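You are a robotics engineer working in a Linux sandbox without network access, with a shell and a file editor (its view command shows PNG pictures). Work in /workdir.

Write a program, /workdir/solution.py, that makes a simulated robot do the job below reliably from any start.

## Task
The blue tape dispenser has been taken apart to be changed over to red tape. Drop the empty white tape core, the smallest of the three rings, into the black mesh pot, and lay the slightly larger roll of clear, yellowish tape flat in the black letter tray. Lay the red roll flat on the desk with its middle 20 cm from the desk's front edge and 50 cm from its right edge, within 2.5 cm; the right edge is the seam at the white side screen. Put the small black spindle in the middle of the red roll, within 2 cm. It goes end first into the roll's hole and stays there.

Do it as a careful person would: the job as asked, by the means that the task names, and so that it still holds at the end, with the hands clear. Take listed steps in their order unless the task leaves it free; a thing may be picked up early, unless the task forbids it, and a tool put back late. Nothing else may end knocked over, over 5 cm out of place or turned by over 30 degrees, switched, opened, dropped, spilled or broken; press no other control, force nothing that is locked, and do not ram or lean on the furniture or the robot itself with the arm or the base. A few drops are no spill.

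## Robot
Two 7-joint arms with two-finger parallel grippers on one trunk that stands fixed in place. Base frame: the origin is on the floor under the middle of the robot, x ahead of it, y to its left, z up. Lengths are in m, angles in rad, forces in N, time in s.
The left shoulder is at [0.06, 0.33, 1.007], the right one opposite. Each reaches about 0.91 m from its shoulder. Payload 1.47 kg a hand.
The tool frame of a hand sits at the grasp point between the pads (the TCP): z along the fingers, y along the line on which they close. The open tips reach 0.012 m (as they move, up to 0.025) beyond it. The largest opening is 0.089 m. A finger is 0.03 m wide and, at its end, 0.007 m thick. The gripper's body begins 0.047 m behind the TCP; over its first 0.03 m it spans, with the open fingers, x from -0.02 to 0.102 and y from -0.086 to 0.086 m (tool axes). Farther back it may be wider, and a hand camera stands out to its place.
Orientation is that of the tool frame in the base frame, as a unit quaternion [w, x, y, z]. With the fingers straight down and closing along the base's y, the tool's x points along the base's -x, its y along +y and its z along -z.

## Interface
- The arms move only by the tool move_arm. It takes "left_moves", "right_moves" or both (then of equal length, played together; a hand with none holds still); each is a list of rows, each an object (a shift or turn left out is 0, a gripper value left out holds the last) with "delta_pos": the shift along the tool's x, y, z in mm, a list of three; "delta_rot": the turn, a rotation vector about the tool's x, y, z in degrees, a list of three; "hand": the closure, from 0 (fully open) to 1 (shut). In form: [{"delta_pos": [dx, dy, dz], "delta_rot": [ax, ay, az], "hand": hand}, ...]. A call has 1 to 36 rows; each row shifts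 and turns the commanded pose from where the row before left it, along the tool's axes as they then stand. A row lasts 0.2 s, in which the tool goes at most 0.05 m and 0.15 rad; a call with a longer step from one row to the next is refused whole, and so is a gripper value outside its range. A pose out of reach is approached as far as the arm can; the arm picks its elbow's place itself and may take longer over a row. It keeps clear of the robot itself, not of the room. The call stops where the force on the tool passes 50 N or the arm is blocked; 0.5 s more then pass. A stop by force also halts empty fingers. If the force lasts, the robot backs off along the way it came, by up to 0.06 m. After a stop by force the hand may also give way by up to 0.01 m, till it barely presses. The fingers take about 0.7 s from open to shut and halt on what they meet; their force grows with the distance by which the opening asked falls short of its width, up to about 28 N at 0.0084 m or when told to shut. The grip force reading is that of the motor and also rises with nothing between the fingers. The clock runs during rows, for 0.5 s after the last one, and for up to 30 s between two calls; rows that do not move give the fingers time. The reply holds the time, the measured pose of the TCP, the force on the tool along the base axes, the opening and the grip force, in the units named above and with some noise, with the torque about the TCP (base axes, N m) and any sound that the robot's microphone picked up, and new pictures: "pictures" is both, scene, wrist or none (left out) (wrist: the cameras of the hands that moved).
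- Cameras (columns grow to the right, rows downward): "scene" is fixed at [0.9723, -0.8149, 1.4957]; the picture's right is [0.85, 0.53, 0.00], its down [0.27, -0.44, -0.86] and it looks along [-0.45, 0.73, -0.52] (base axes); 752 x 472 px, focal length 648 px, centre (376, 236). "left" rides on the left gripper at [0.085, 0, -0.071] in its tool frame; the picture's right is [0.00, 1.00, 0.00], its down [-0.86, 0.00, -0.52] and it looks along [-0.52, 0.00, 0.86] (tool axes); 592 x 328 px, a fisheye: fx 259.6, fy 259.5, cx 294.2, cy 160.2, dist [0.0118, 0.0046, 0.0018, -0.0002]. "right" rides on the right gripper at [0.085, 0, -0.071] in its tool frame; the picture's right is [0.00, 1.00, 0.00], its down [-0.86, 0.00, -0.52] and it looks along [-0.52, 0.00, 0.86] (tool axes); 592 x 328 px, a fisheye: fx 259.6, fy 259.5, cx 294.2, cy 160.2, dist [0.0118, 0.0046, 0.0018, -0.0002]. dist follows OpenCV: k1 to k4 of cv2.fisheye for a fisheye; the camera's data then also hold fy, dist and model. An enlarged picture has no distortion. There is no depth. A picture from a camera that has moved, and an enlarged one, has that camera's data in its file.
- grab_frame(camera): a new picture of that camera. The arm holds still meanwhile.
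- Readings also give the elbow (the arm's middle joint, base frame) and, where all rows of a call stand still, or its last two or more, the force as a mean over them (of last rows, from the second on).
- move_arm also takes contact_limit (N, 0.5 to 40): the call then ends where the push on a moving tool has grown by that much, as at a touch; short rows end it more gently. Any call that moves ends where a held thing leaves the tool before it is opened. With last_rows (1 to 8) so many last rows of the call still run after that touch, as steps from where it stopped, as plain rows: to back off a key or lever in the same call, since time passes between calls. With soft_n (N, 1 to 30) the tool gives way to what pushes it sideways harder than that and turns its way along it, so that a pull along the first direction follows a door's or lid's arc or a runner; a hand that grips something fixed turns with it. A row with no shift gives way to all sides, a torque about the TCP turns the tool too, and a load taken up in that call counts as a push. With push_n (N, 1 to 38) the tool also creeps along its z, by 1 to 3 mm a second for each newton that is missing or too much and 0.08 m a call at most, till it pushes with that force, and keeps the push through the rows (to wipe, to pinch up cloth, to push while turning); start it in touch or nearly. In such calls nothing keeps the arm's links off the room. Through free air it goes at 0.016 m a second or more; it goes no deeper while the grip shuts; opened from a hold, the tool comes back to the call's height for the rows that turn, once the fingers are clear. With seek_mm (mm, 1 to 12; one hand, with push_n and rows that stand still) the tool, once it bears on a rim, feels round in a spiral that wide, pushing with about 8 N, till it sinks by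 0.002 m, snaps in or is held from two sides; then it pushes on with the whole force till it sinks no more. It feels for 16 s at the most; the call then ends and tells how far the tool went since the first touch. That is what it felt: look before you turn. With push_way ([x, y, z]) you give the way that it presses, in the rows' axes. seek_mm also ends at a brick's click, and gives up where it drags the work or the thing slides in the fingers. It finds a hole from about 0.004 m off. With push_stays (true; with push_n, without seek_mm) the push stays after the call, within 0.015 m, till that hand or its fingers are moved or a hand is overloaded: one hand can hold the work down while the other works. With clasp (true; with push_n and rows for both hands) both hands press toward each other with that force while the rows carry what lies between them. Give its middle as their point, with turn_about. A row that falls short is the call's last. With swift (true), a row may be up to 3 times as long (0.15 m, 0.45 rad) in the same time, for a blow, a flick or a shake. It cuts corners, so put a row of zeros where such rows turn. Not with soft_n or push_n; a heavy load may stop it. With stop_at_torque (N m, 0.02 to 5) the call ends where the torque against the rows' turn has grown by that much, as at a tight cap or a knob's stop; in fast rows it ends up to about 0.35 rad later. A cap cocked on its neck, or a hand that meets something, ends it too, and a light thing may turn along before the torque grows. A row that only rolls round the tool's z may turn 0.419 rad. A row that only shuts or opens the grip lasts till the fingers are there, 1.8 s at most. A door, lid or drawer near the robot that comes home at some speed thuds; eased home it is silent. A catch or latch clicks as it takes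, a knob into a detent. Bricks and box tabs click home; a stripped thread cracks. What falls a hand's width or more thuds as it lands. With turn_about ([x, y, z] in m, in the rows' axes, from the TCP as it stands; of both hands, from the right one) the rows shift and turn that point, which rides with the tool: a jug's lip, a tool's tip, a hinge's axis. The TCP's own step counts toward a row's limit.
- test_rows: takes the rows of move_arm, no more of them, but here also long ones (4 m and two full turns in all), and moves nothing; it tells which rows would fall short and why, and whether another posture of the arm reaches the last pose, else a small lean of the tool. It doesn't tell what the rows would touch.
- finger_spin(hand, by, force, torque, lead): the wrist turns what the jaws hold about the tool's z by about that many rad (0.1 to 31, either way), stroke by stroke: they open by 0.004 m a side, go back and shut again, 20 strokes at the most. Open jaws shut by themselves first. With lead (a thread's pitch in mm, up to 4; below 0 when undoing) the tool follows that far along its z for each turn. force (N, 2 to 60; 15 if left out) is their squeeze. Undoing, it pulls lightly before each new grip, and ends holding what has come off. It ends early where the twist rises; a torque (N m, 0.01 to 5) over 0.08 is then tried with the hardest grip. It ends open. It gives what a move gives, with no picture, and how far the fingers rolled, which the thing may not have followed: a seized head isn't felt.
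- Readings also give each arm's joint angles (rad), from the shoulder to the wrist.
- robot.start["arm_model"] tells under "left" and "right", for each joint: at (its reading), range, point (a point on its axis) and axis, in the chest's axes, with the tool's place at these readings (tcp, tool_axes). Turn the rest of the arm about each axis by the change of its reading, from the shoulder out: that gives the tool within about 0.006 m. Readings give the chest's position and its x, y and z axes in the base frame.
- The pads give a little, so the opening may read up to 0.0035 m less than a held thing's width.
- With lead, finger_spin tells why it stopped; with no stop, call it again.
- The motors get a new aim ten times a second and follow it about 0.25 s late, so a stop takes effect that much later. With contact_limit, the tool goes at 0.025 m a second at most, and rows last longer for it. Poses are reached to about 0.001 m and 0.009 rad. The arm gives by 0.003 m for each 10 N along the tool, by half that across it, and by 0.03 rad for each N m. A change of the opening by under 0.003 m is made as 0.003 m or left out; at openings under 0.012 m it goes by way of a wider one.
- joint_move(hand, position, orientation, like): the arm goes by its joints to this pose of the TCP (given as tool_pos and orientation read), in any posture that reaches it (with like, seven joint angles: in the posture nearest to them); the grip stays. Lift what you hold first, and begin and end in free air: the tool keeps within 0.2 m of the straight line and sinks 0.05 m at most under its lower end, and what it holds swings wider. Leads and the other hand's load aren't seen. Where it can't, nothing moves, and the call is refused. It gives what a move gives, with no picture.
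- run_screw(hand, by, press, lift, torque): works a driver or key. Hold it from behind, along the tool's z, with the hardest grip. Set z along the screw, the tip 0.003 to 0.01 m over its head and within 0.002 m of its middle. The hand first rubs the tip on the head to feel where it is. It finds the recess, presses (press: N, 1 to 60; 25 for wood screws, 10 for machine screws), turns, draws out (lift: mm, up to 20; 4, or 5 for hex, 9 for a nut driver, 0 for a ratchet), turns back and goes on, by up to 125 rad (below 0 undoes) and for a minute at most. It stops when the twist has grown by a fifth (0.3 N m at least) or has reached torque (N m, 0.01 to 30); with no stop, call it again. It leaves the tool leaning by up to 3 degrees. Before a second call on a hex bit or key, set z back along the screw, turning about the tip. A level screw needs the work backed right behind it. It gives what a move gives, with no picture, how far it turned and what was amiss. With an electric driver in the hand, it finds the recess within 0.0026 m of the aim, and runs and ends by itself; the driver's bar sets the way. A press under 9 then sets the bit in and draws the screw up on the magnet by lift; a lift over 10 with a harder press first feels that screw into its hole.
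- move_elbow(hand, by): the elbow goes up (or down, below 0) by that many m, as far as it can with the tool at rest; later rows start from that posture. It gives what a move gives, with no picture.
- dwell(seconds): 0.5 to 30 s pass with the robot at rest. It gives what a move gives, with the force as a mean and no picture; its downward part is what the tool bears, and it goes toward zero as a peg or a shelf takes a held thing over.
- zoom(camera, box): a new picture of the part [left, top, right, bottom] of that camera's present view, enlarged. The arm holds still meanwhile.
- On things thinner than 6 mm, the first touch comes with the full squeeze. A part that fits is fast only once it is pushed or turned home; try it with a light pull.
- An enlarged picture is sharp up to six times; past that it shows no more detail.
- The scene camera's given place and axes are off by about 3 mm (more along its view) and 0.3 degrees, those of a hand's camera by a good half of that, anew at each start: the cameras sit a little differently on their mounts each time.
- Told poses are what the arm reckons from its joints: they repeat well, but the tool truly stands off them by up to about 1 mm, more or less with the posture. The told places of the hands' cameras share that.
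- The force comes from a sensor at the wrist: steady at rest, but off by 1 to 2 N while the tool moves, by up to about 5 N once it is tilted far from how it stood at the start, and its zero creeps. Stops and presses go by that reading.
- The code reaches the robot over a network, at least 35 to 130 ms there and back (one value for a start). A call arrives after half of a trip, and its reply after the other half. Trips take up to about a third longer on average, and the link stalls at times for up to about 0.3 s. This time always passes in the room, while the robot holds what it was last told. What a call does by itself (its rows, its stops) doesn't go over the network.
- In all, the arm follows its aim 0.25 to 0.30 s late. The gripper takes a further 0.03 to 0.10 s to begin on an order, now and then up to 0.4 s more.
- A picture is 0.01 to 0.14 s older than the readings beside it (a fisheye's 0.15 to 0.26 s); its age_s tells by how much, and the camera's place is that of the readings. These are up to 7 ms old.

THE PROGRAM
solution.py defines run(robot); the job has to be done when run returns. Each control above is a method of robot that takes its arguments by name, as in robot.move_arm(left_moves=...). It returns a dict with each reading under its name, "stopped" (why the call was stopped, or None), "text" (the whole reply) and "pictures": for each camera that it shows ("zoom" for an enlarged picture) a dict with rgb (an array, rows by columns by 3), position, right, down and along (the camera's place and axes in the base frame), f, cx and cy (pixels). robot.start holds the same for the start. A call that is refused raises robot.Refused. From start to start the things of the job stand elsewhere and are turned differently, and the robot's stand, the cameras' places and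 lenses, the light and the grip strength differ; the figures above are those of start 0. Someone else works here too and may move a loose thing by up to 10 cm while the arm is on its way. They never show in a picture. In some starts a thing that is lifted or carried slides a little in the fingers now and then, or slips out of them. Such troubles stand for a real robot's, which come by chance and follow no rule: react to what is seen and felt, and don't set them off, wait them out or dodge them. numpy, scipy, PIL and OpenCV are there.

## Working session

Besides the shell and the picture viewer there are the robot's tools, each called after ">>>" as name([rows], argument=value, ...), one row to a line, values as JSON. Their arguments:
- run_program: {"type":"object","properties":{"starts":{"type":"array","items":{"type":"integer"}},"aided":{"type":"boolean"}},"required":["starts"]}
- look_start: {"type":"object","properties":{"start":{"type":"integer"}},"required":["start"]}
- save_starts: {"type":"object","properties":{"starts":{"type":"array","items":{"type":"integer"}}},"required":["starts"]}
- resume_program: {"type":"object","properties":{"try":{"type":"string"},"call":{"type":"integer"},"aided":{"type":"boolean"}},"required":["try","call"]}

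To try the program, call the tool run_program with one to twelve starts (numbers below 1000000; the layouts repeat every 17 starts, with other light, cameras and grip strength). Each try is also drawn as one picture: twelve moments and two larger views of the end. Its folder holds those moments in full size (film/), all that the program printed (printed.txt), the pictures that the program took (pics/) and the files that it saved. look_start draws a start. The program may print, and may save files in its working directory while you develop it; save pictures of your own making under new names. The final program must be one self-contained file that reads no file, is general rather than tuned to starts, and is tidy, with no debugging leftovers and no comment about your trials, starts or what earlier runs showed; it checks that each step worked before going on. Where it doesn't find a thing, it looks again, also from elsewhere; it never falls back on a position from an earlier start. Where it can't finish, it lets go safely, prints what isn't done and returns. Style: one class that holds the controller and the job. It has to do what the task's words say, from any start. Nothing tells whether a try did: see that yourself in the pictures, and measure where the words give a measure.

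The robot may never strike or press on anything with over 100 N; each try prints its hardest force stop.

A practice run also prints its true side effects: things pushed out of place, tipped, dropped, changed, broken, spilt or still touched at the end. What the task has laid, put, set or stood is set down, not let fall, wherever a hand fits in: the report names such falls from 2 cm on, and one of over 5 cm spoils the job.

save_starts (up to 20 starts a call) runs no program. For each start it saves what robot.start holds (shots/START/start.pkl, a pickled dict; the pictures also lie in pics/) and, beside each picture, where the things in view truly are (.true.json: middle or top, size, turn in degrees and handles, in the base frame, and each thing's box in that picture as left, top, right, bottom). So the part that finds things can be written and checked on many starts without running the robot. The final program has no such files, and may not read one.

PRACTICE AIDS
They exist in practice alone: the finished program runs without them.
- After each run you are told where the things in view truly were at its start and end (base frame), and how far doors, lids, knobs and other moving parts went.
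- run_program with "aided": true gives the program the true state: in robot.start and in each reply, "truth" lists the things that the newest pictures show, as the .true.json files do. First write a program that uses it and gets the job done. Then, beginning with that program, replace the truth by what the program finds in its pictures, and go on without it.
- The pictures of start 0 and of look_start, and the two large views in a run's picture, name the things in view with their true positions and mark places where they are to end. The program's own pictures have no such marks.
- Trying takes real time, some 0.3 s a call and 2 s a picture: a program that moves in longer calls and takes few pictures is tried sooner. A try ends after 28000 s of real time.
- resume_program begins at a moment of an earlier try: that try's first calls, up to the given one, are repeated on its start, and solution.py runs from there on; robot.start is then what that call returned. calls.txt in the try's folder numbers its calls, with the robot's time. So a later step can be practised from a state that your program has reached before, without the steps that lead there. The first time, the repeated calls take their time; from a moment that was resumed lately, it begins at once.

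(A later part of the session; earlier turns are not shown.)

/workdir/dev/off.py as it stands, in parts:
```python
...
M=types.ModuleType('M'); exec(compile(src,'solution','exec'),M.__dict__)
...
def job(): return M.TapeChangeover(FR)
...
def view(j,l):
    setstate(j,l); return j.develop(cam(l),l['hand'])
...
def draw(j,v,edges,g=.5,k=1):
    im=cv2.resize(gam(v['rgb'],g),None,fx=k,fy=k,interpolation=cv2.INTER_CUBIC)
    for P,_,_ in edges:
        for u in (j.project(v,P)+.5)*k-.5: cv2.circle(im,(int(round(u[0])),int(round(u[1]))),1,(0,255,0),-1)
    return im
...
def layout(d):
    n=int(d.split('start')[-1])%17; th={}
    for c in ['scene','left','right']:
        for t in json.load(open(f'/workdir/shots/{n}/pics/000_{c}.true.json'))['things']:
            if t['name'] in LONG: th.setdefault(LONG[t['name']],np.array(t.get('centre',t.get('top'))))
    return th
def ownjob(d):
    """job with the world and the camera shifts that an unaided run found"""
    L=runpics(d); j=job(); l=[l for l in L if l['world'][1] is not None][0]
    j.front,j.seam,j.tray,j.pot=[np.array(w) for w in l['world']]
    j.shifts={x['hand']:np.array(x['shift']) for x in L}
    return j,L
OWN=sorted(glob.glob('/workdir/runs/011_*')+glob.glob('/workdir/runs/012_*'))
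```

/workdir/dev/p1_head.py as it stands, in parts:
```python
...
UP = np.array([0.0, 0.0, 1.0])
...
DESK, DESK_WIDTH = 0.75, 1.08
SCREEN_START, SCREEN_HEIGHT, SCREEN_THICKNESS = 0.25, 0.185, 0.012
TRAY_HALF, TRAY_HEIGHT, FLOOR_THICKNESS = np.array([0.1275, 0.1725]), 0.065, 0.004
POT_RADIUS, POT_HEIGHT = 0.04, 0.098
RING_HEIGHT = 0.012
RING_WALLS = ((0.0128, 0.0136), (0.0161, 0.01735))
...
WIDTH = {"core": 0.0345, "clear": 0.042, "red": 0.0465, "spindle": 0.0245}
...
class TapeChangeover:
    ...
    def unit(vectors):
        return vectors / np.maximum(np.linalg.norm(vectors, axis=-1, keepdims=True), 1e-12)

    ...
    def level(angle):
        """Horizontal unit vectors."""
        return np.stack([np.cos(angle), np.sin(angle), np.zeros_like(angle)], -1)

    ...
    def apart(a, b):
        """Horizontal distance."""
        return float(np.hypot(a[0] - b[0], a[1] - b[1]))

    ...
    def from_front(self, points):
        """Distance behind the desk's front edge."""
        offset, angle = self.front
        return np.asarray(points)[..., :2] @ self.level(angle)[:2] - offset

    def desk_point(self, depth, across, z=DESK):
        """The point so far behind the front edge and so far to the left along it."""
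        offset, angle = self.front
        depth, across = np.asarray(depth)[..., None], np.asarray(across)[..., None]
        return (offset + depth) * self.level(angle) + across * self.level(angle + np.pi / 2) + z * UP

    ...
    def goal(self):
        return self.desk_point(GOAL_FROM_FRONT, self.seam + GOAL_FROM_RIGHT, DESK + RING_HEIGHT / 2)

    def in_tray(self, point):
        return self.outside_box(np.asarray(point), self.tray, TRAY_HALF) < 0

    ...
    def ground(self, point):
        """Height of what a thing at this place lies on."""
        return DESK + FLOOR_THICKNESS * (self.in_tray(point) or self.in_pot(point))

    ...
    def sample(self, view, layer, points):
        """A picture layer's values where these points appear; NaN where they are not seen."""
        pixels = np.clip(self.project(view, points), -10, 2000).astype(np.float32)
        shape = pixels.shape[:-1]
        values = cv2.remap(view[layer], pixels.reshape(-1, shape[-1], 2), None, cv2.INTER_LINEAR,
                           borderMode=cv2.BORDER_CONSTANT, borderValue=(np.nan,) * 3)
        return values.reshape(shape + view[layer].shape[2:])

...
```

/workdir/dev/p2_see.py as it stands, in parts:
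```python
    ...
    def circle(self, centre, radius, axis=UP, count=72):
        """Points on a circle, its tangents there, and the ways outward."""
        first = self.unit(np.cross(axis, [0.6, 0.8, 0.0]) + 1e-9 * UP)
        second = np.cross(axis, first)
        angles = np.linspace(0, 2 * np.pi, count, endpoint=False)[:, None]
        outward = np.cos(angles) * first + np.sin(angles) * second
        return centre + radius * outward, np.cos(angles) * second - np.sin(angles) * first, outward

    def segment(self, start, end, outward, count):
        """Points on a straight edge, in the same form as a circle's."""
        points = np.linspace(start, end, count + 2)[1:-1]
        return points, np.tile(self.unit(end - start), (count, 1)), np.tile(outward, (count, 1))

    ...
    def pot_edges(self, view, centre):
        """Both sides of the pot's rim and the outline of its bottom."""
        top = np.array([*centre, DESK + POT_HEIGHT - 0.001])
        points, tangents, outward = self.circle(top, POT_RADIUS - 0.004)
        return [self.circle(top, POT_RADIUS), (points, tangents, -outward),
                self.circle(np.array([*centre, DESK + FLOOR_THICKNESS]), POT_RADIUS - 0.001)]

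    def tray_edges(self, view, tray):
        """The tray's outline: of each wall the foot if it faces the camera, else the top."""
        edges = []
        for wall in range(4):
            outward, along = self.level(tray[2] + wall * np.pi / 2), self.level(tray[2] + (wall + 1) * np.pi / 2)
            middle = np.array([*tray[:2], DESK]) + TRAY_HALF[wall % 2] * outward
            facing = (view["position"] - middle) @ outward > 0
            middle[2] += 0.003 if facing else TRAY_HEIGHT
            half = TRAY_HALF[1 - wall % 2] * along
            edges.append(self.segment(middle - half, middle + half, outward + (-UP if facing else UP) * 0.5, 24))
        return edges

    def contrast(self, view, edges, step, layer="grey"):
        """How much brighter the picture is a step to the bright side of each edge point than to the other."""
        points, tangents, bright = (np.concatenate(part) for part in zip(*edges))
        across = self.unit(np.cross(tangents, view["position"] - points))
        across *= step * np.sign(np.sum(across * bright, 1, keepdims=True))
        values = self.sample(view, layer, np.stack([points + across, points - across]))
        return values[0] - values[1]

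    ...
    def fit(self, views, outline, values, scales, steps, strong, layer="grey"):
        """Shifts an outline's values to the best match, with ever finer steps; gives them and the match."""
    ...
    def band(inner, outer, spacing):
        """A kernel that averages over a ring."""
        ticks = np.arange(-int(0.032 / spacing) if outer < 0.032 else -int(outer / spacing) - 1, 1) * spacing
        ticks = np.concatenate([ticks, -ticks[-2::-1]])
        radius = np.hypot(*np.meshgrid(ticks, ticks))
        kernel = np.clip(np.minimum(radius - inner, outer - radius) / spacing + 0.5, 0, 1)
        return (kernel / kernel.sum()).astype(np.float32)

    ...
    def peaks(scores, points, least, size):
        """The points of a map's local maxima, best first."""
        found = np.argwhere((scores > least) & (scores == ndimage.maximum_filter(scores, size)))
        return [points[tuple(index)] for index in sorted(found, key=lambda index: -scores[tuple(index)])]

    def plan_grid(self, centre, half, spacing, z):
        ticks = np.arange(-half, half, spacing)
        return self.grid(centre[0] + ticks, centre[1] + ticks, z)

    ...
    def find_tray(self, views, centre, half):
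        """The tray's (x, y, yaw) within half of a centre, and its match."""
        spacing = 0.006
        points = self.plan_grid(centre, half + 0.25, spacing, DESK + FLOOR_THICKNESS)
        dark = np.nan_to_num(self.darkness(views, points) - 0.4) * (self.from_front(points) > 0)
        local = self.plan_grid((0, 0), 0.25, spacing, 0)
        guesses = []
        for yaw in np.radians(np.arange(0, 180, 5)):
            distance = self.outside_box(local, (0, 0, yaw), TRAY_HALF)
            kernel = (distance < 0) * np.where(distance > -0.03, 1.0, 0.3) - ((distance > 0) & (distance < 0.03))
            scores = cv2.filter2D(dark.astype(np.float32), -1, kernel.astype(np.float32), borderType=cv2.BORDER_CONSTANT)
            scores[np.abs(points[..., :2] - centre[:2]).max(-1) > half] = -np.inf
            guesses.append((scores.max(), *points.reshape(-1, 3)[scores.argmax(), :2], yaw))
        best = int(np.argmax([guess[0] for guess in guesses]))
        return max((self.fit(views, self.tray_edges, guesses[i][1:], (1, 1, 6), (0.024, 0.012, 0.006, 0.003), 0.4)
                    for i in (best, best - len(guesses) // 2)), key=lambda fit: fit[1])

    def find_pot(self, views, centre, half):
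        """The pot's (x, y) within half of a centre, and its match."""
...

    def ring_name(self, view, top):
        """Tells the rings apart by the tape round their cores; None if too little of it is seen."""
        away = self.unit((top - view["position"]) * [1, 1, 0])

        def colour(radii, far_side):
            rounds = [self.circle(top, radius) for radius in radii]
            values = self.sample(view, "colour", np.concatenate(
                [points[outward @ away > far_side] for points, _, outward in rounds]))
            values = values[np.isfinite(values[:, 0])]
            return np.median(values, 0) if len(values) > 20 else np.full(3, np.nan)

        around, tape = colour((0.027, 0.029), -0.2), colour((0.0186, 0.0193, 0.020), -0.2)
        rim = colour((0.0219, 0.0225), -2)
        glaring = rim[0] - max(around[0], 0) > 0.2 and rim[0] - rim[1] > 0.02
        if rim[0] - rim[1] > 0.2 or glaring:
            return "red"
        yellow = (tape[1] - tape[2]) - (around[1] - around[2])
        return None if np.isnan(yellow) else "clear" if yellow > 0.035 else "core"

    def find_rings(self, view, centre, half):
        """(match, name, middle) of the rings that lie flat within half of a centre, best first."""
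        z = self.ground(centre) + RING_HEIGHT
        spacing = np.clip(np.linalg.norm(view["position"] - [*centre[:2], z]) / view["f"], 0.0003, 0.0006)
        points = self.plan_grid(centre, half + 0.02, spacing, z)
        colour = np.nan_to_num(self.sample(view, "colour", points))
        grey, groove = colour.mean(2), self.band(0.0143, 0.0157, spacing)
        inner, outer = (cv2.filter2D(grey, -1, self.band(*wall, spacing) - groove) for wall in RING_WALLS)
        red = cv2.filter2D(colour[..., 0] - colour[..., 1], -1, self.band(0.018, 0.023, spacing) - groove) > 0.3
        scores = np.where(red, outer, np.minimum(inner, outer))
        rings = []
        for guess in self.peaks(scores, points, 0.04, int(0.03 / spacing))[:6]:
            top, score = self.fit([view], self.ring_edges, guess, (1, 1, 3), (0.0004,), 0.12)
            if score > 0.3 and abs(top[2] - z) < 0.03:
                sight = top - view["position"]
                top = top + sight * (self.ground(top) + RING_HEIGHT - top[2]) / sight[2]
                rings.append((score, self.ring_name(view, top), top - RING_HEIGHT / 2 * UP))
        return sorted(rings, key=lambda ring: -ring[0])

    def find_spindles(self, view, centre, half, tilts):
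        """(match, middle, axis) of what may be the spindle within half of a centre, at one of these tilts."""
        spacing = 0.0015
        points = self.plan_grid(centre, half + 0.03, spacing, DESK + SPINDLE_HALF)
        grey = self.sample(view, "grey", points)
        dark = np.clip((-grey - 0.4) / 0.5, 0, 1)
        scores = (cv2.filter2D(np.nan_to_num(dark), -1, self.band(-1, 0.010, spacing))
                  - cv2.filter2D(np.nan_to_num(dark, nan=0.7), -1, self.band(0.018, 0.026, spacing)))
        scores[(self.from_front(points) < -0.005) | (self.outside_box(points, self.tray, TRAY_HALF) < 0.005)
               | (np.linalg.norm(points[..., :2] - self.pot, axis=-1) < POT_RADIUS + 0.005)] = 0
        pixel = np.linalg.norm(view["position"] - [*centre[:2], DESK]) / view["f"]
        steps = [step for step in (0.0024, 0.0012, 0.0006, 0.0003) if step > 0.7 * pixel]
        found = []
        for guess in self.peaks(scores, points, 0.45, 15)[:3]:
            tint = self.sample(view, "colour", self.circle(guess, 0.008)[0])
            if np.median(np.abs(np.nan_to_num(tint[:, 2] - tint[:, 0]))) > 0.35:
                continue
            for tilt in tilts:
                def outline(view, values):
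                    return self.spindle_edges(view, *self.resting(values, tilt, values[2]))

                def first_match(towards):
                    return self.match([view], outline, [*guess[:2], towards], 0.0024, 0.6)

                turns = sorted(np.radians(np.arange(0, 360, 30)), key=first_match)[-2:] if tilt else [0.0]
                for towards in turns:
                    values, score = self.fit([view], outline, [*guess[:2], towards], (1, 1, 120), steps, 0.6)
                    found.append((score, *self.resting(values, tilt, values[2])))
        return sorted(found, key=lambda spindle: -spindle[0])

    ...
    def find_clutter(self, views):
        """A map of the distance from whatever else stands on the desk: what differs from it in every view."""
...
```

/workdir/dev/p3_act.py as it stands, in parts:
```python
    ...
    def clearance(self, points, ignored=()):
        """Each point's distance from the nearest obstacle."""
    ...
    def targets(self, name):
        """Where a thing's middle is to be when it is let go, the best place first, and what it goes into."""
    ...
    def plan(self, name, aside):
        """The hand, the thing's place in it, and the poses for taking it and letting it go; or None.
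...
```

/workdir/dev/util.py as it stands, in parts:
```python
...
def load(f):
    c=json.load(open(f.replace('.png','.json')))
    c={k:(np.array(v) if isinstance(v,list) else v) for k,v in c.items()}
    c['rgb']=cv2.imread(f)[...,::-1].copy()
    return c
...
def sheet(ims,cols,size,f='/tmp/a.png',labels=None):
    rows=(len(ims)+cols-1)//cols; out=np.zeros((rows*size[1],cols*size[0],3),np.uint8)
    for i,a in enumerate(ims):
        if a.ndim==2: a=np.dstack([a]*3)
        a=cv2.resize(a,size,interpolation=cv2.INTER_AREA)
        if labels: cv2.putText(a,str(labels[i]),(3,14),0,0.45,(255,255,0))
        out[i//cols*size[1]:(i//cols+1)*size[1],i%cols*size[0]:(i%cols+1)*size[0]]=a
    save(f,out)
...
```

View /tmp/a.png

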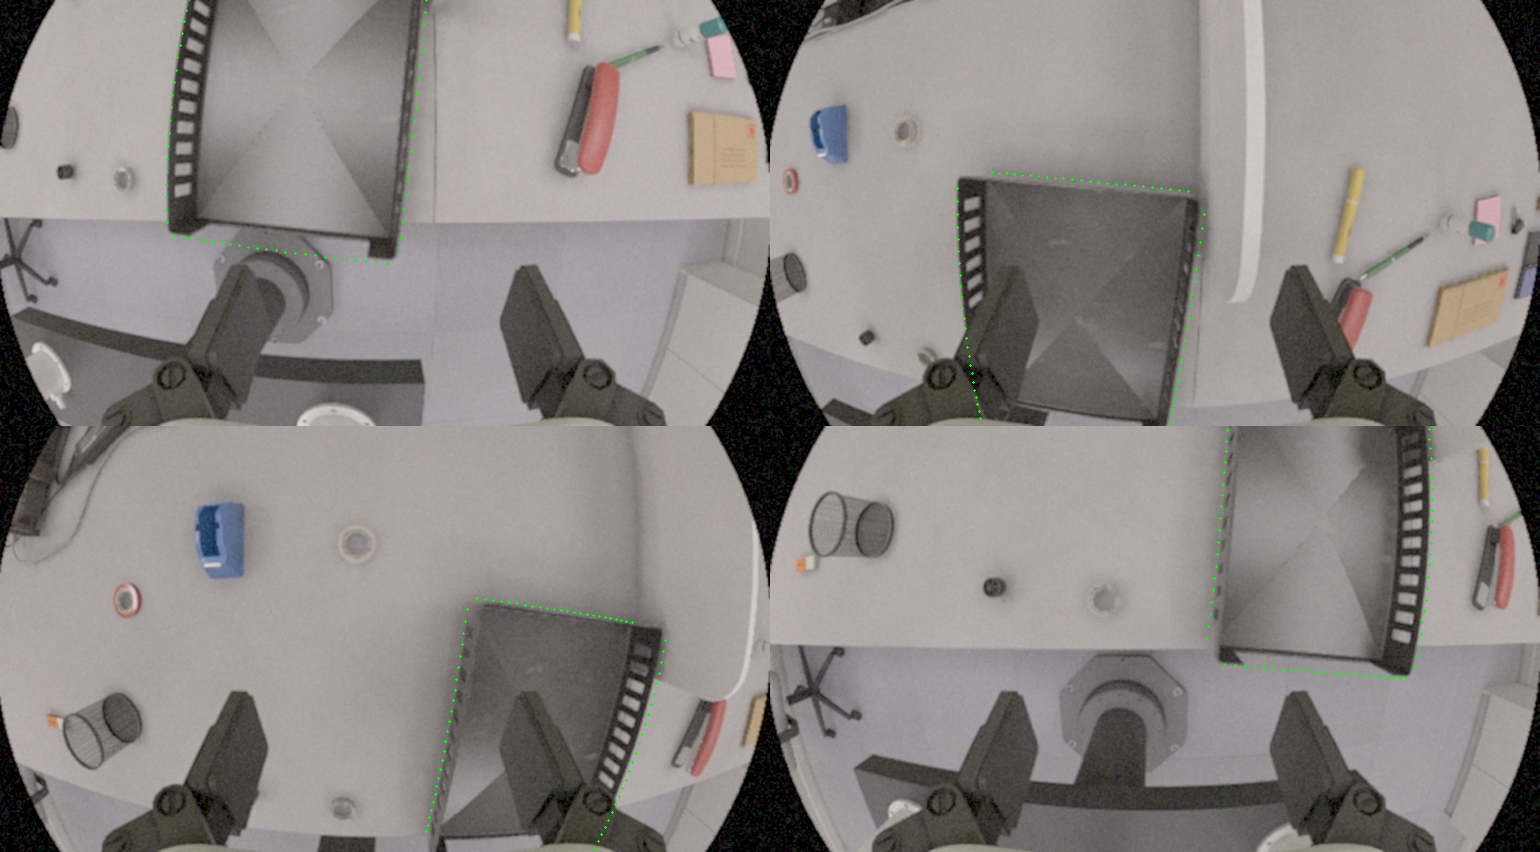

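```bash
cd /workdir; for d in runs/011_* runs/012_*; do echo ${d: -4} $(grep -h "look_at.*0.0400" $d/trace.txt | sed 's/.*-> //' | tr '\n' ' ') $(grep -h "take (spindle" $d/trace.txt | sed 's/.*-> (\([a-z]*\) \(\[[^]]*\]\).*/\1 \2/') $(grep -h "seat_pose" $d/trace.txt | sed 's/.*-> (\[[^,]*,[^,]*,[^,]*,\([^]]*\)\]/\1/') $(grep -A1 "take (" $d/trace.txt | grep -o "gap [0-9.]*" | cut -c5- | tr '\n' ' '); done; sed -n 45,66p runs/012_start2013/trace.txt | cut -c1-230
```

```text
2000 0.0039 0.0006 left [-0.0001, -0.0, 0.0256] -0.4161, 0.1414, -0.0113 [0.0003, -0.0001, 0.0253]) 0.0347 0.0419 0.0467 0.0237
2001 0.0005 0.0003 left [0.0, 0.0, 0.0234] -0.456, 0.0048, 0.0067 [0.0002, 0.0, 0.0235]) 0.0347 0.0425 0.0472 0.0238
2002 0.0009 0.0007 left [-0.0001, -0.0, 0.0256] -0.5658, 0.1297, 0.006 [0.0002, 0.0002, 0.0269]) 0.0348 0.042 0.0464 0.0236
2003 0.0008 0.0008 left [0.0, 0.0, 0.0234] -0.5365, 0.0018, 0.0049 [0.0009, -0.0, 0.0235]) 0.0348 0.0424 0.0476 0.0236
2004 0.0023 0.0009 left [0.0, 0.0, 0.0234] -0.4972, 0.0027, 0.01 [-0.0003, 0.0002, 0.023]) 0.0344 0.0448 0.0479 0.0235
2005 0.0013 0.0009 left [0.0, 0.0, 0.0234] -0.4929, -0.0072, 0.0042 [0.0002, -0.0, 0.0235]) 0.0343 0.0425 0.0475 0.0235
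2006 0.0006 0.0004 left [0.0, 0.0, 0.0234] -0.4929, 0.0006, -0.0009 [-0.0002, 0.0004, 0.0235]) 0.0348 0.0424 0.046 0.0236
2007 0.0005 0.0006 left [0.0, 0.0, 0.0234] -0.5676, 0.0012, -0.0059 [-0.0005, -0.0005, 0.0239]) 0.0343 0.0424 0.0463 0.0237
2008 0.0006 0.0011 left [0.0, 0.0, 0.0234] -0.7086, -0.0039, 0.0156 [0.0, 0.0003, 0.0238]) 0.0345 0.0423 0.0476 0.0237
2009 0.0017 0.0018 left [0.0, 0.0, 0.0234] -1.2914, -0.0034, 0.0034 [-0.0004, -0.0001, 0.0238]) 0.0343 0.0425 0.0475 0.0235
2010 0.0007 0.0008 left [0.0, 0.0, 0.0234] -0.4928, 0.0101, -0.0112 [0.0003, -0.0003, 0.0232]) 0.0344 0.0424 0.046 0.0236
2011 0.0007 0.0011 right [0.0, 0.0, 0.0234] 0.5948, -0.0083, 0.0007 [0.0008, 0.0009, 0.0227]) 0.0348 0.0424 0.0464 0.0235
2012 0.0012 0.0014 left [0.0, 0.0, 0.0234] -0.4928, 0.0001, 0.0074 [0.0012, -0.0, 0.0221]) 0.0347 0.0423 0.0481 0.0237
2013 0.0002 0.0006 right [-0.0039, -0.0, 0.0268] 0.5288, 0.2825, 0.0185 [-0.0043, 0.0002, 0.0278]) 0.0344 0.042 0.0476 0.0239
2014 0.0009 0.0012 left [0.0, 0.0, 0.0234] -0.4992, -0.0003, 0.0202 [-0.0004, 0.0006, 0.0237]) 0.0345 0.0425 0.048 0.0235
2015 0.0006 0.0004 right [0.0, 0.0, 0.0234] 0.5841, -0.0036, -0.0015 [-0.0011, 0.0006, 0.0236]) 0.0348 0.0423 0.0473 0.0235
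155 #84 p27 look_at (left red 0.0400) -> 0.0006
155 #84 p27 do_step (red) -> None
166 #90 p28 find_spindles ([0.7379, -0.0271, 0.765] 0.1300 (0.0000 0.4500 1.5708)) -> ((0.6164 [0.7376, -0.0264, 0.765] [0.0, 0.0, 1.0]) (0.6163 [0.7376, -0.0264, 0.765] [0.0, 0.0, 1.0]) (0.4868 [0.74, -0.0256, 0.7646] [-0.4054, -
166 #90 p28 look_at (right spindle 0.1300) -> 0.0008
174 #93 p29 find_spindles ([0.7376, -0.0264, 0.765] 0.0200 (0.0000 0.4500 1.5708)) -> ((0.6233 [0.7378, -0.026, 0.765] [0.0, 0.0, 1.0]) (0.4799 [0.7353, -0.0291, 0.7646] [0.2708, 0.3404, 0.9004]) (0.3622 [0.736, -0.0276, 0.7646] [
174 #93 p29 look_at (right spindle 0.0200) -> 0.0004
179 #95 p29 take (spindle False) -> (right [-0.0039, -0.0, 0.0268] [0.5968, -0.0135, 0.7918, 0.5328, 0.2793, 0.0])
179     gap 0.0239 [0.7354, -0.0292, 0.7918, 0.77, 0.2815, 0.0051] [-0.5, 0.3, -0.2] [0.333, 0.976, 0.098, 1.164, 0.045, 0.744, -0.421]
183 #96 p29 carry (right spindle [-0.0039, -0.0, 0.0268] [0.5623, -0.0338, 0.8218, 0.5328, 0.2793, 0.0] (red)) -> None
183     gap 0.0239 [0.5619, -0.0324, 0.822, 0.5332, 0.2795, 0.0027] [0.0, 0.4, -0.5] [0.571, 0.414, -0.035, 2.044, 0.037, 0.407, -0.026]
183 #97 p30 find_held_spindle ([-0.0039, -0.0, 0.0268]) -> (0.8545 [0.565, -0.0307, 0.7941] [-0.0051, 0.0146, 0.9999])
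183 #97 p30 find_rings ([0.5999, -0.0116, 0.756] 0.0150) -> ((0.9512 red [0.5992, -0.0117, 0.756]))
183 #97 p30 seat_pose (right [-0.0039, -0.0, 0.0268]) -> ([0.5963, -0.0138, 0.7929, 0.5288, 0.2825, 0.0185] [-0.0043, 0.0002, 0.0278])
192   stopped 101 stopped in row 10 (right hand): the force on the tool changed by as much as was asked; the commanded pose now lies on the row's line, as far along as 
192 #101 p30 touch_down (right [0.5963, -0.0138, 0.7929, 0.5288, 0.2825, 0.0185]) -> 0.0037
192     gap 0.0239 [0.5962, -0.0141, 0.7966, 0.5259, 0.2783, 0.0229] [-0.5, 0.2, 0.1] [0.536, 0.569, -0.005, 1.876, 0.061, 0.417, -0.052]
202 #107 p31 find_rings ([0.5992, -0.0117, 0.756] 0.0200) -> ((0.7707 red [0.601, -0.0108, 0.756]))
202 #107 p31 find_spindle_in_roll ([0.601, -0.0108, 0.756]) -> (0.7236 [0.6012, -0.0111, 0.7631] [0.0, 0.0, 1.0])
202 #107 p31 look_at (right spindle 0.0200) -> 0.0021
202 #107 p31 push_home (right [0.5963, -0.0138, 0.7929, 0.5288, 0.2825, 0.0185]) -> True
202     gap 0.0388 [0.5983, -0.0121, 0.8902, 0.5293, 0.287, 0.0159] [0.0, 0.6, -0.6] [0.539, 0.408, -0.01, 1.826, 0.035, 0.618, -0.026]
202 #107 p31 do_step (spindle) -> None
```

```bash
cd /workdir; python3 - <<'E'
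s=open('dev/p2_see.py').read()
a=s.index('    def ring_name'); b=s.index('    def find_spindles')
s=s[:a]+'''    def ring_name(self, view, top):
        """Tells the rings apart by the tape round their cores; None if too little of it is seen."""
        far_side = self.circle(top, 1)[2] @ self.unit((top - view["position"]) * [1, 1, 0]) > -0.2
        wall, tape, red_tape, beside, around = (
            np.mean([self.sample(view, "colour", self.circle(top, radius)[0]) for radius in radii], 0)
            for radii in ((0.0165, 0.017), (0.0186, 0.0193, 0.02), (0.0219, 0.0225), (0.0222, 0.0232), (0.027, 0.029)))

        def typical(colours):
            colours = colours[np.isfinite(colours[:, 0])]
            return np.median(colours, 0) if len(colours) > 10 else np.full(3, np.nan)

        red, green, _ = typical(red_tape)
        glaring = red - max(typical(around[far_side])[0], 0) > 0.2 and red - green > 0.02
        if red - green > 0.2 or glaring:
            return "red"
        edge = typical((tape - beside)[far_side])
        if np.isnan(edge[0]):
            return None
        taped = edge[1] - edge[2] + 0.1 * edge.mean() > 0.03 and typical((tape - wall)[far_side]).mean() > -0.45
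        return "clear" if taped else "core"

    def find_rings(self, view, centre, half):
        """(match, name, middle) of the rings that lie flat within half of a centre, best first."""
        z = self.ground(centre) + RING_HEIGHT
        spacing = np.clip(np.linalg.norm(view["position"] - [*centre[:2], z]) / view["f"], 0.0003, 0.0006)
        points = self.plan_grid(centre, half + 0.02, spacing, z)
        colour = np.nan_to_num(self.sample(view, "colour", points))
        grey, groove = colour.mean(2), self.band(0.0143, 0.0157, spacing)
        inner, outer = (cv2.filter2D(grey, -1, self.band(*wall, spacing) - groove) for wall in RING_WALLS)
        red = cv2.filter2D(colour[..., 0] - colour[..., 1], -1, self.band(0.018, 0.023, spacing) - groove) > 0.3
        scores = np.where(red, outer, np.minimum(inner + 0.05, outer))
        rings = []
        for guess in self.peaks(scores, points, 0.05, int(0.03 / spacing))[:8]:
            top, score = self.fit([view], self.ring_edges, guess, (1, 1, 3), (0.0004,), 0.12)
            if score > 0.3 and abs(top[2] - z) < 0.03:
                sight = top - view["position"]
                top = top + sight * (self.ground(top) + RING_HEIGHT - top[2]) / sight[2]
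                rings.append((score, self.ring_name(view, top), top - RING_HEIGHT / 2 * UP))
        return sorted(rings, key=lambda ring: -ring[0])

'''+s[b:]
open('dev/p2_see.py','w').write(s)
s=open('dev/p1_head.py').read()
s=s.replace("TRAY_HALF, TRAY_HEIGHT, FLOOR_THICKNESS = np.array([0.1275, 0.1725]), 0.065, 0.004","TRAY_HALF, TRAY_HEIGHT, TRAY_LIP, FLOOR_THICKNESS = np.array([0.1275, 0.1725]), 0.065, 0.02, 0.004")
open('dev/p1_head.py','w').write(s)
import glob
for f in ('dev/p1_head.py','dev/p2_see.py'):
    s=open(f).read()
    s=s.replace('''"""The tray's outline: of each wall the foot if it faces the camera, else the top."""''','''"""The tray's outline: of each wall the foot if it faces the camera, else the top. The last wall is low."""''')
    s=s.replace("middle[2] += 0.003 if facing else TRAY_HEIGHT","middle[2] += 0.003 if facing else TRAY_HEIGHT if wall < 3 else TRAY_LIP")
    s=s.replace('''        return max((self.fit(views, self.tray_edges, guesses[i][1:], (1, 1, 6), (0.024, 0.012, 0.006, 0.003), 0.4)
                    for i in (best, best - len(guesses) // 2)), key=lambda fit: fit[1])''','''        starts = [np.add(guesses[i][1:], (0, 0, turn)) for i in (best, best - len(guesses) // 2) for turn in (0, np.pi)]
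        return max((self.fit(views, self.tray_edges, start, (1, 1, 6), (0.024, 0.012, 0.006, 0.003), 0.4)
                    for start in starts), key=lambda fit: fit[1])''')
    open(f,'w').write(s)
E
cat > /tmp/m6.py <<'E'
import sys; sys.path.insert(0,'/workdir/dev')
from off import *
from multiprocessing import Pool
cv2.setNumThreads(1)
def one(d):
    j,L=ownjob(d); T=layout(d); out=[]
    spots=[(n,T[n]) for n in('core','clear','red')]
    pots=[l['world'][3] for l in L if l['world'][3]]
    spots+=[('core',np.array([*pots[-1],.76])),('clear',np.array([*T['tray'][:2],.76])),('red',j.goal())]
    idx=[i for i,l in enumerate(L) if l['tag']=='zoom_view/survey']
    for k in range(0,len(idx),8):
        got={}; odd=[]
        for i in idx[k:k+8]:
            v=view(j,L[i])
            for s,n,p in j.find_rings(v,v['position'],.22):
                true=[m for m,q in spots if j.apart(p,q)<.02]
                if not true or (n and n not in true): odd.append((i,round(s,2),n,true,np.round(p[:2],3).tolist()))
                elif n: got[n]=max(got.get(n,0),round(s,2))
        W=[view(j,L[i-1]) for i in idx[k:k+8]]
        t,s=j.find_tray(W,j.desk_point(.25,.05),.55)
        out.append('%s %s tray %s %.2f %s'%(d[-4:],{a:float(b) for a,b in sorted(got.items())},np.round((t[:2]-T['tray'][:2])*1000),s,odd))
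    return '\n'.join(out)
if __name__=='__main__':
    with Pool(2) as p:
        for r in p.imap(one,OWN): print(r)
E
time python3 /tmp/m6.py
```

```text
2000 {'clear': 0.87, 'core': 0.92, 'red': 0.97} tray [4. 0.] 0.85 []
2000 {'clear': 0.96, 'core': 0.94, 'red': 0.61} tray [-0.  1.] 0.75 []
2001 {'clear': 0.88, 'core': 0.98, 'red': 0.98} tray [-2.  1.] 0.72 []
2001 {'clear': 0.94, 'core': 0.81, 'red': 0.55} tray [-2.  1.] 0.75 []
2002 {'clear': 0.83, 'core': 0.94, 'red': 0.86} tray [ 5. -1.] 0.82 []
2002 {'clear': 0.94, 'core': 0.9, 'red': 0.58} tray [ 1. -2.] 0.70 []
2003 {'clear': 0.64, 'core': 0.73, 'red': 0.99} tray [-2. -1.] 0.72 []
2003 {'clear': 0.89, 'core': 0.98, 'red': 0.99} tray [-2. -0.] 0.75 []
2003 {'clear': 0.76, 'core': 0.99, 'red': 0.48} tray [-5. -1.] 0.85 []
2004 {'clear': 0.87, 'core': 0.96, 'red': 0.99} tray [5. 1.] 0.79 []
2004 {'clear': 0.97, 'core': 0.76, 'red': 0.69} tray [1. 0.] 0.79 []
2005 {'clear': 0.79, 'core': 0.88, 'red': 0.95} tray [8. 1.] 0.68 []
2005 {'clear': 0.9, 'core': 0.79, 'red': 0.68} tray [7. 3.] 0.65 []
2006 {'clear': 0.95, 'core': 0.98, 'red': 0.91} tray [-1.  2.] 0.66 []
2006 {'clear': 0.99, 'core': 0.76, 'red': 0.63} tray [ 2. -0.] 0.60 []
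2007 {'clear': 0.83, 'core': 0.9, 'red': 0.75} tray [-2.  6.] 0.60 []
2007 {'clear': 0.87, 'core': 0.73, 'red': 0.59} tray [-0. -1.] 0.68 []
2008 {'clear': 0.82, 'core': 0.89, 'red': 0.9} tray [-1.  4.] 0.71 []
2008 {'clear': 0.9, 'core': 0.96, 'red': 0.68} tray [-1. -1.] 0.67 []
2009 {'clear': 0.94, 'core': 0.96, 'red': 0.98} tray [0. 0.] 0.65 []
2009 {'clear': 0.95, 'core': 0.91, 'red': 0.55} tray [1. 1.] 0.67 []
2010 {'clear': 0.85, 'core': 0.95, 'red': 0.82} tray [ 1. -2.] 0.72 []
2010 {'clear': 0.94, 'core': 0.98, 'red': 0.66} tray [-1. -2.] 0.76 []
2011 {'clear': 0.91, 'core': 0.98, 'red': 0.98} tray [ 3. -2.] 0.74 []
2011 {'clear': 0.91, 'core': 0.97, 'red': 0.99} tray [ 0. -2.] 0.72 []
2011 {'clear': 0.97, 'core': 0.75, 'red': 0.71} tray [-1.  0.] 0.73 []
2012 {'clear': 0.74, 'core': 0.95, 'red': 0.98} tray [7. 2.] 0.65 []
2012 {'clear': 0.85, 'core': 0.98, 'red': 0.71} tray [8. 1.] 0.67 []
2013 {'clear': 0.86, 'core': 0.95, 'red': 0.55} tray [ 4. -1.] 0.85 []
2013 {'clear': 0.95, 'core': 0.76, 'red': 0.64} tray [0. 0.] 0.75 []
2014 {'clear': 0.89, 'core': 0.97, 'red': 0.96} tray [-1. -2.] 0.68 []
2014 {'clear': 0.96, 'core': 0.73, 'red': 0.71} tray [-0. -3.] 0.68 []
2015 {'clear': 0.86, 'core': 0.88, 'red': 0.76} tray [ 2. -6.] 0.56 []
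2015 {'clear': 0.84, 'core': 0.87, 'red': 0.5} tray [ 1. -2.] 0.63 []
2015 {'clear': 0.94, 'core': 0.73, 'red': 0.64} tray [ 7. -0.] 0.55 []
real	1m47.183s
user	3m14.289s
sys	0m4.007s
```

```bash
cd /workdir; cat > /tmp/m7.py <<'E'
import sys; sys.path.insert(0,'/workdir/dev')
from off import *
rng=np.random.default_rng(0); ims=[]
for d in OWN:
    j,L=ownjob(d)
    l=[l for l in L if l['tag']=='frame_view/drop_core'][-1]; v=view(j,l); p0=np.array(l['world'][3])
    p,s=j.fit([v],j.pot_edges,p0,(1,1),(0.004,0.002,0.001),0.4)
    bad=[]
    for r in np.arange(0.008,0.1,0.003):
        for _ in range(2):
            q,t=j.fit([v],j.pot_edges,p+r*j.level(rng.uniform(0,7))[:2],(1,1),(0.004,0.002,0.001),0.4)
            if j.apart(q,p)>.004: bad.append((round(t,2),round(j.apart(q,p),3)))
    g,gs=j.find_pot([v],p0+[.06,.06],.13)
    print(d[-4:],np.round((p-p0)*1000),'%.2f'%s,[tuple(map(float,b)) for b in sorted(bad)[-3:]],g is not None and np.round((g-p)*1000),'%.2f'%gs)
    ims.append(draw(j,v,j.pot_edges(v,p)))
sheet(ims[:6],3,(500,277))
E
python3 /tmp/m7.py
```

```text
2000 [ 0. -1.] 0.42 [(0.1, 0.062), (0.28, 0.006), (0.28, 0.006)] [ 8. -0.] 0.30
2001 [ 0. -2.] 0.35 [(0.12, 0.039), (0.12, 0.039), (0.13, 0.038)] [0. 0.] 0.56
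2002 [1. 1.] 0.42 [(0.1, 0.053), (0.1, 0.053), (0.15, 0.015)] [-0.  1.] 0.56
2003 [-1.  1.] 0.43 [(0.1, 0.036), (0.13, 0.049), (0.13, 0.049)] [ 0. -0.] 0.54
2004 [-2. -1.] 0.43 [(0.13, 0.028), (0.16, 0.045), (0.29, 0.006)] [ 1. -0.] 0.55
2005 [-1. -2.] 0.42 [(0.09, 0.024), (0.1, 0.044), (0.32, 0.006)] [ 1. -0.] 0.53
2006 [ 2. -2.] 0.31 [(0.08, 0.033), (0.08, 0.048), (0.1, 0.019)] [-65.  11.] 0.19
2007 [-1. -0.] 0.41 [(0.11, 0.029), (0.11, 0.056), (0.12, 0.071)] [ 0. -0.] 0.55
2008 [-2. -0.] 0.42 [(0.11, 0.035), (0.12, 0.035), (0.15, 0.05)] [1. 0.] 0.55
2009 [-1. -0.] 0.42 [(0.14, 0.067), (0.15, 0.028), (0.15, 0.028)] [ 0. -0.] 0.62
2010 [-1. -1.] 0.40 [(0.12, 0.033), (0.12, 0.034), (0.17, 0.031)] [ 1. -0.] 0.56
2011 [-1. -4.] 0.42 [(0.09, 0.071), (0.09, 0.074), (0.33, 0.006)] [1. 0.] 0.51
2012 [ 0. -1.] 0.36 [(0.1, 0.008), (0.11, 0.013), (0.11, 0.014)] [-1.  0.] 0.53
2013 [-1.  2.] 0.43 [(0.09, 0.058), (0.1, 0.058), (0.12, 0.04)] [0. 0.] 0.55
2014 [-1.  0.] 0.41 [(0.14, 0.052), (0.25, 0.006), (0.25, 0.006)] [0. 0.] 0.49
2015 [-0.  1.] 0.41 [(0.08, 0.019), (0.08, 0.035), (0.1, 0.04)] [ 0. -0.] 0.54
```

View /tmp/a.png

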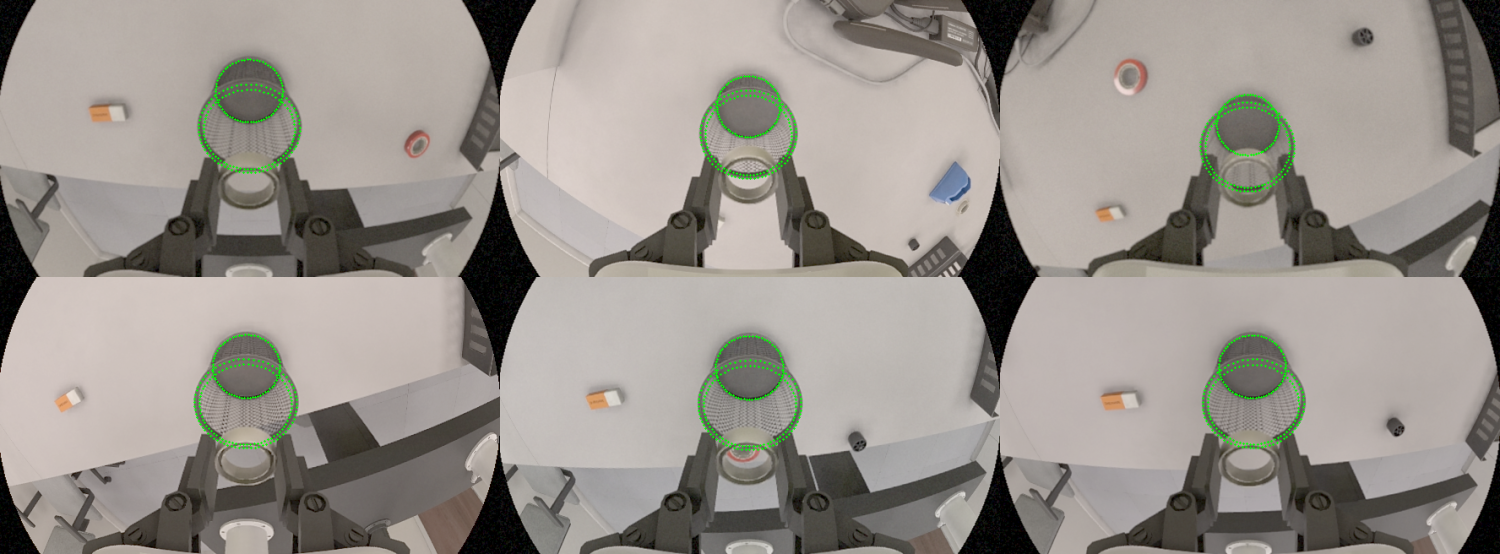

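```bash
cd /workdir; cat > /tmp/m8.py <<'E'
import sys; sys.path.insert(0,'/workdir/dev')
from off import *
acc={}
for d in OWN:
    j,L=ownjob(d); T=layout(d); n=int(d[-4:])%17
    yaw=[t['yaw'] for t in json.load(open(f'/workdir/shots/{n}/pics/000_scene.true.json'))['things'] if t['name']=='letter tray'][0]
    tray=np.array([*T['tray'][:2],np.radians(yaw)])
    for l in L[0:16:2]:
        v=view(j,l)
        for wall in range(4):
            outward, along = j.level(tray[2] + wall * np.pi / 2), j.level(tray[2] + (wall + 1) * np.pi / 2)
            mid=np.array([*tray[:2],.75])+M.TRAY_HALF[wall%2]*outward; half=M.TRAY_HALF[1-wall%2]*along*.75
            facing=(v['position']-mid)@outward>0
            if abs((v['position']-mid)@outward)<.08: continue
            par=np.arange(-.012,.0061,.001) if facing else np.arange(0,.08,.004)
            c=[np.nansum(np.tanh(j.contrast(v,[j.segment(m-half,m+half,outward+(-M.UP if facing else M.UP)*.5,24)],.002)/.4)) for m in [mid+(p*outward+.002*M.UP if facing else p*M.UP) for p in par]]
            acc[(wall,bool(facing))]=acc.get((wall,bool(facing)),0)+np.array(c)
for k in sorted(acc):
    par=np.arange(-.012,.0061,.001) if k[1] else np.arange(0,.08,.004)
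    print(k,'best %.3f'%par[acc[k].argmax()],acc[k].astype(int))
E
python3 /tmp/m8.py
```

```text
(0, False) best 0.060 [-285   52  324  406  308  145   46   27    2  -41 -151 -287 -268   48  440  554  450  185   43   26]
(0, True) best -0.003 [ 20  56  97 146 198 244 280 301 311 315 305 281 245 212 187 174 169 167 165]
(1, False) best 0.060 [-230 -126  -12   29   21   15   20   20   14    8   12   32   81  166  293  425  404  211   49   11]
(1, True) best -0.003 [ 38  55  78 104 130 153 172 188 201 209 209 202 194 182 170 159 150 141 131]
(2, False) best 0.060 [-302 -154  173  347  339  210   89   41   17  -18  -78 -191 -269 -113  202  479  465  280   86   22]
(2, True) best -0.003 [-71 -31  21  79 146 217 283 344 382 397 392 373 349 322 301 284 270 259 247]
(3, False) best 0.008 [277 574 581 349 134  61  47  39  27  14  10   8   3   2   6   5  -2 -16 -25 -15]
(3, True) best -0.003 [-46 -65 -62 -30  41 125 177 213 236 239 224 199 174 158 148 144 141 137 131]
```

```bash
cd /workdir; python3 - <<'E'
for f in ('dev/p1_head.py','dev/p2_see.py'):
    s=open(f).read()
    s=s.replace("0.065, 0.02, 0.004","0.065, 0.012, 0.004")
    s=s.replace("middle = np.array([*tray[:2], DESK]) + TRAY_HALF[wall % 2] * outward","middle = np.array([*tray[:2], DESK]) + (TRAY_HALF[wall % 2] - 0.003) * outward")
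    open(f,'w').write(s)
E
cat > /tmp/m9.py <<'E'
import sys; sys.path.insert(0,'/workdir/dev')
from off import *
from multiprocessing import Pool
cv2.setNumThreads(1)
def setup(d):
    j,L=ownjob(d); T=layout(d)
    W=[view(j,l) for l in L[0:16:2]]
    t,s=j.find_tray(W,j.desk_point(.25,.05),.55); j.tray=t
    j.places={n:T[n] for n in('core','clear','red','spindle')}
    j.clutter=j.find_clutter(W); 
    return j,T,W,s
def one(d):
    j,T,W,s=setup(d)
    pickle.dump((j.front,j.seam,j.tray,j.pot,j.places,j.clutter),open('/tmp/w_%s.pkl'%d[-4:],'wb'))
    txt='%s %s %.2f'%(d[-4:],np.round((j.tray[:2]-T['tray'][:2])*1000),s)
    solid=(j.clutter[1]<0); h=solid.sum(2)
    im=cv2.applyColorMap(np.clip(h*20,0,255).astype(np.uint8),cv2.COLORMAP_JET)[...,::-1]
    im=cv2.resize(im,None,fx=3,fy=3,interpolation=0)
    for n,p in T.items():
        if n!='desk': cv2.circle(im,(int((p[1]+.7)*300)+1,int((p[0]-.3)*300)+1),3,(255,255,255) if n in('dispenser','eraser') else (255,255,0),-1)
    return txt,im[::-1,::-1].copy()
if __name__=='__main__':
    with Pool(2) as p: R=p.map(one,OWN)
    for t,_ in R: print(t)
    sheet([r[1] for r in R],4,(375,200),labels=[r[0][:4] for r in R])
E
time python3 /tmp/m9.py
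```

```text
2000 [-0.  3.] 0.89
2001 [-1.  2.] 0.87
2002 [ 1. -0.] 0.90
2003 [-1.  1.] 0.87
2004 [1. 2.] 0.90
2005 [1. 2.] 0.80
2006 [-1.  2.] 0.82
2007 [-0.  1.] 0.83
2008 [0. 0.] 0.88
2009 [1. 3.] 0.85
2010 [-2. -1.] 0.89
2011 [ 2. -0.] 0.90
2012 [2. 1.] 0.77
2013 [-0. -2.] 0.92
2014 [-1. -2.] 0.89
2015 [ 1. -3.] 0.67
real	0m25.334s
user	0m48.046s
sys	0m1.386s
```

View /tmp/a.png

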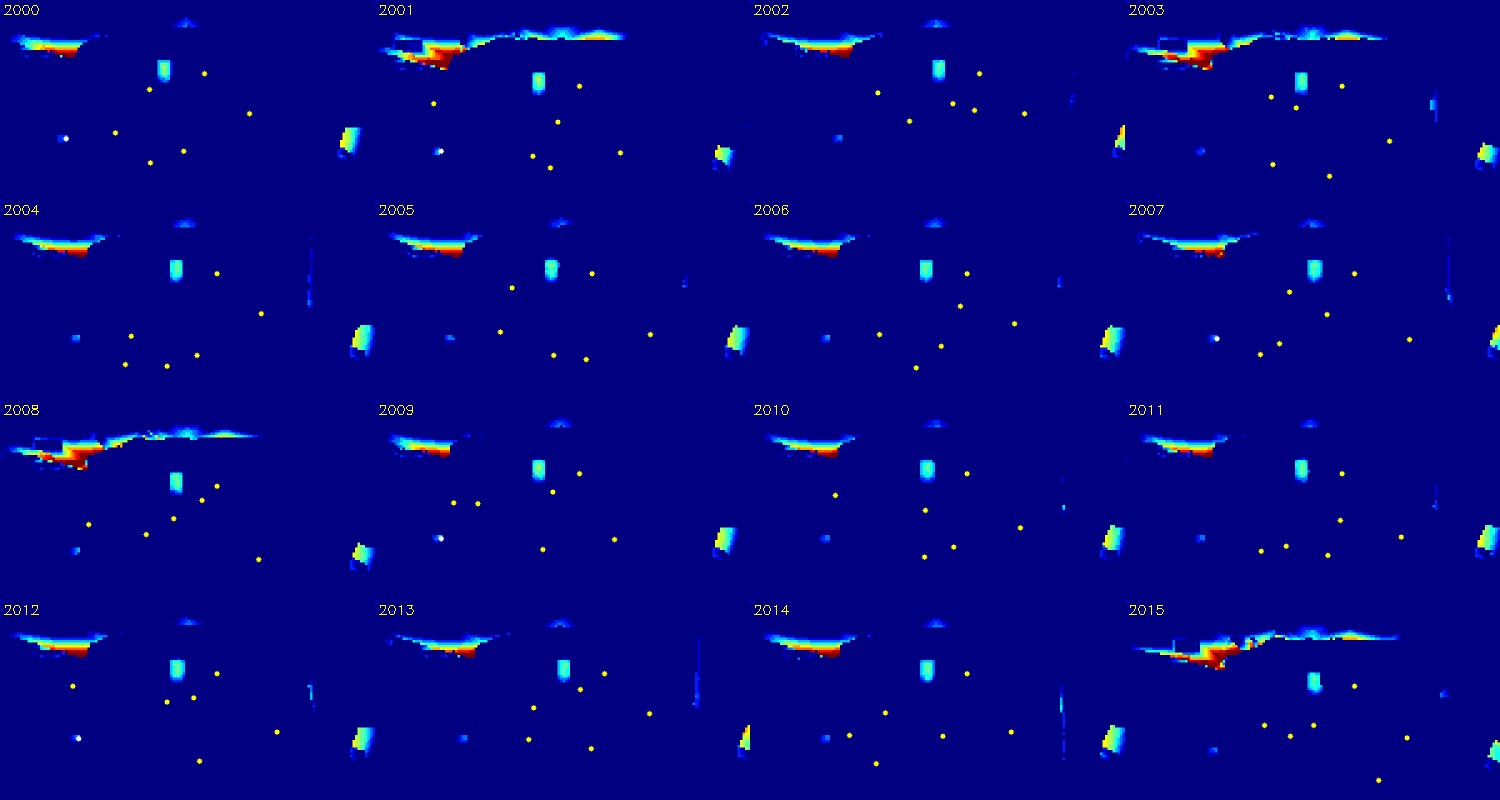

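```bash
cd /workdir; cat > /tmp/m10.py <<'E'
import sys; sys.path.insert(0,'/workdir/dev')
from off import *
from multiprocessing import Pool
import copy
cv2.setNumThreads(1)
def one(a):
    d,seed=a; rng=np.random.default_rng(seed); j=job()
    j.front,j.seam,j.tray,j.pot,j.places,j.clutter=pickle.load(open('/tmp/w_%s.pkl'%d[-4:],'rb'))
    name=rng.choice(['core','clear','red','spindle','pot','tray'])
    for _ in range(100):
        s=rng.uniform(.06,.1)*j.level(rng.uniform(0,7)); k=copy.deepcopy(j.places); t0,p0=j.tray.copy(),j.pot.copy()
        if name=='pot': j.pot=j.pot+s[:2]
        elif name=='tray': j.tray=j.tray+s
        else: j.places[name]=j.places[name]+s
        ok=all(j.clearance(p[None],(n,))[0]>M.WIDTH[n]/2+.005 and not j.in_tray(p) and j.from_front(p)>.02 for n,p in j.places.items())
        pp=np.array([*j.pot,.76]); ok=ok and j.clearance(pp[None],('pot',))[0]>.045 and j.from_front(pp)>.04 and not j.in_tray(pp)
        cs=[j.tray+0 for _ in range(1)]
        ok=ok and j.from_front(j.tray)>.1 and j.tray[1]>j.seam+.12
        if ok: break
        j.places,j.tray,j.pot=k,t0,p0
    out=[]
    for n in M.STEPS:
        p=j.plan(n,False)
        if p is None:
            q=j.plan(n,True); out.append('%s %s room %.3f goalroom %.3f aside:%s'%(n,np.round(j.places[n][:2],3),j.clearance(j.places[n][None],(n,))[0],j.clearance(j.goal()[None],('red','spindle'))[0],q is not None))
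        j.places[n]=j.targets(n)[0][0]
        if n=='core': j.places[n]=np.array([*j.pot,.76])
    return '%s %d moved %s: %s'%(d[-4:],seed,name,out) if out else None
if __name__=='__main__':
    with Pool(2) as p: R=p.map(one,[(d,i*100+k) for i,d in enumerate(OWN) for k in range(8)],1)
    print(len(R)); [print(r) for r in R if r]
E
time timeout 570 python3 /tmp/m10.py
```

```text
128
2002 202 moved clear: ['clear [ 0.87 -0.16] room 0.051 goalroom 0.128 aside:False']
2004 404 moved tray: ['clear [ 0.8  -0.07] room 0.026 goalroom 0.091 aside:False']
real	2m22.344s
user	4m41.728s
sys	0m0.112s
```

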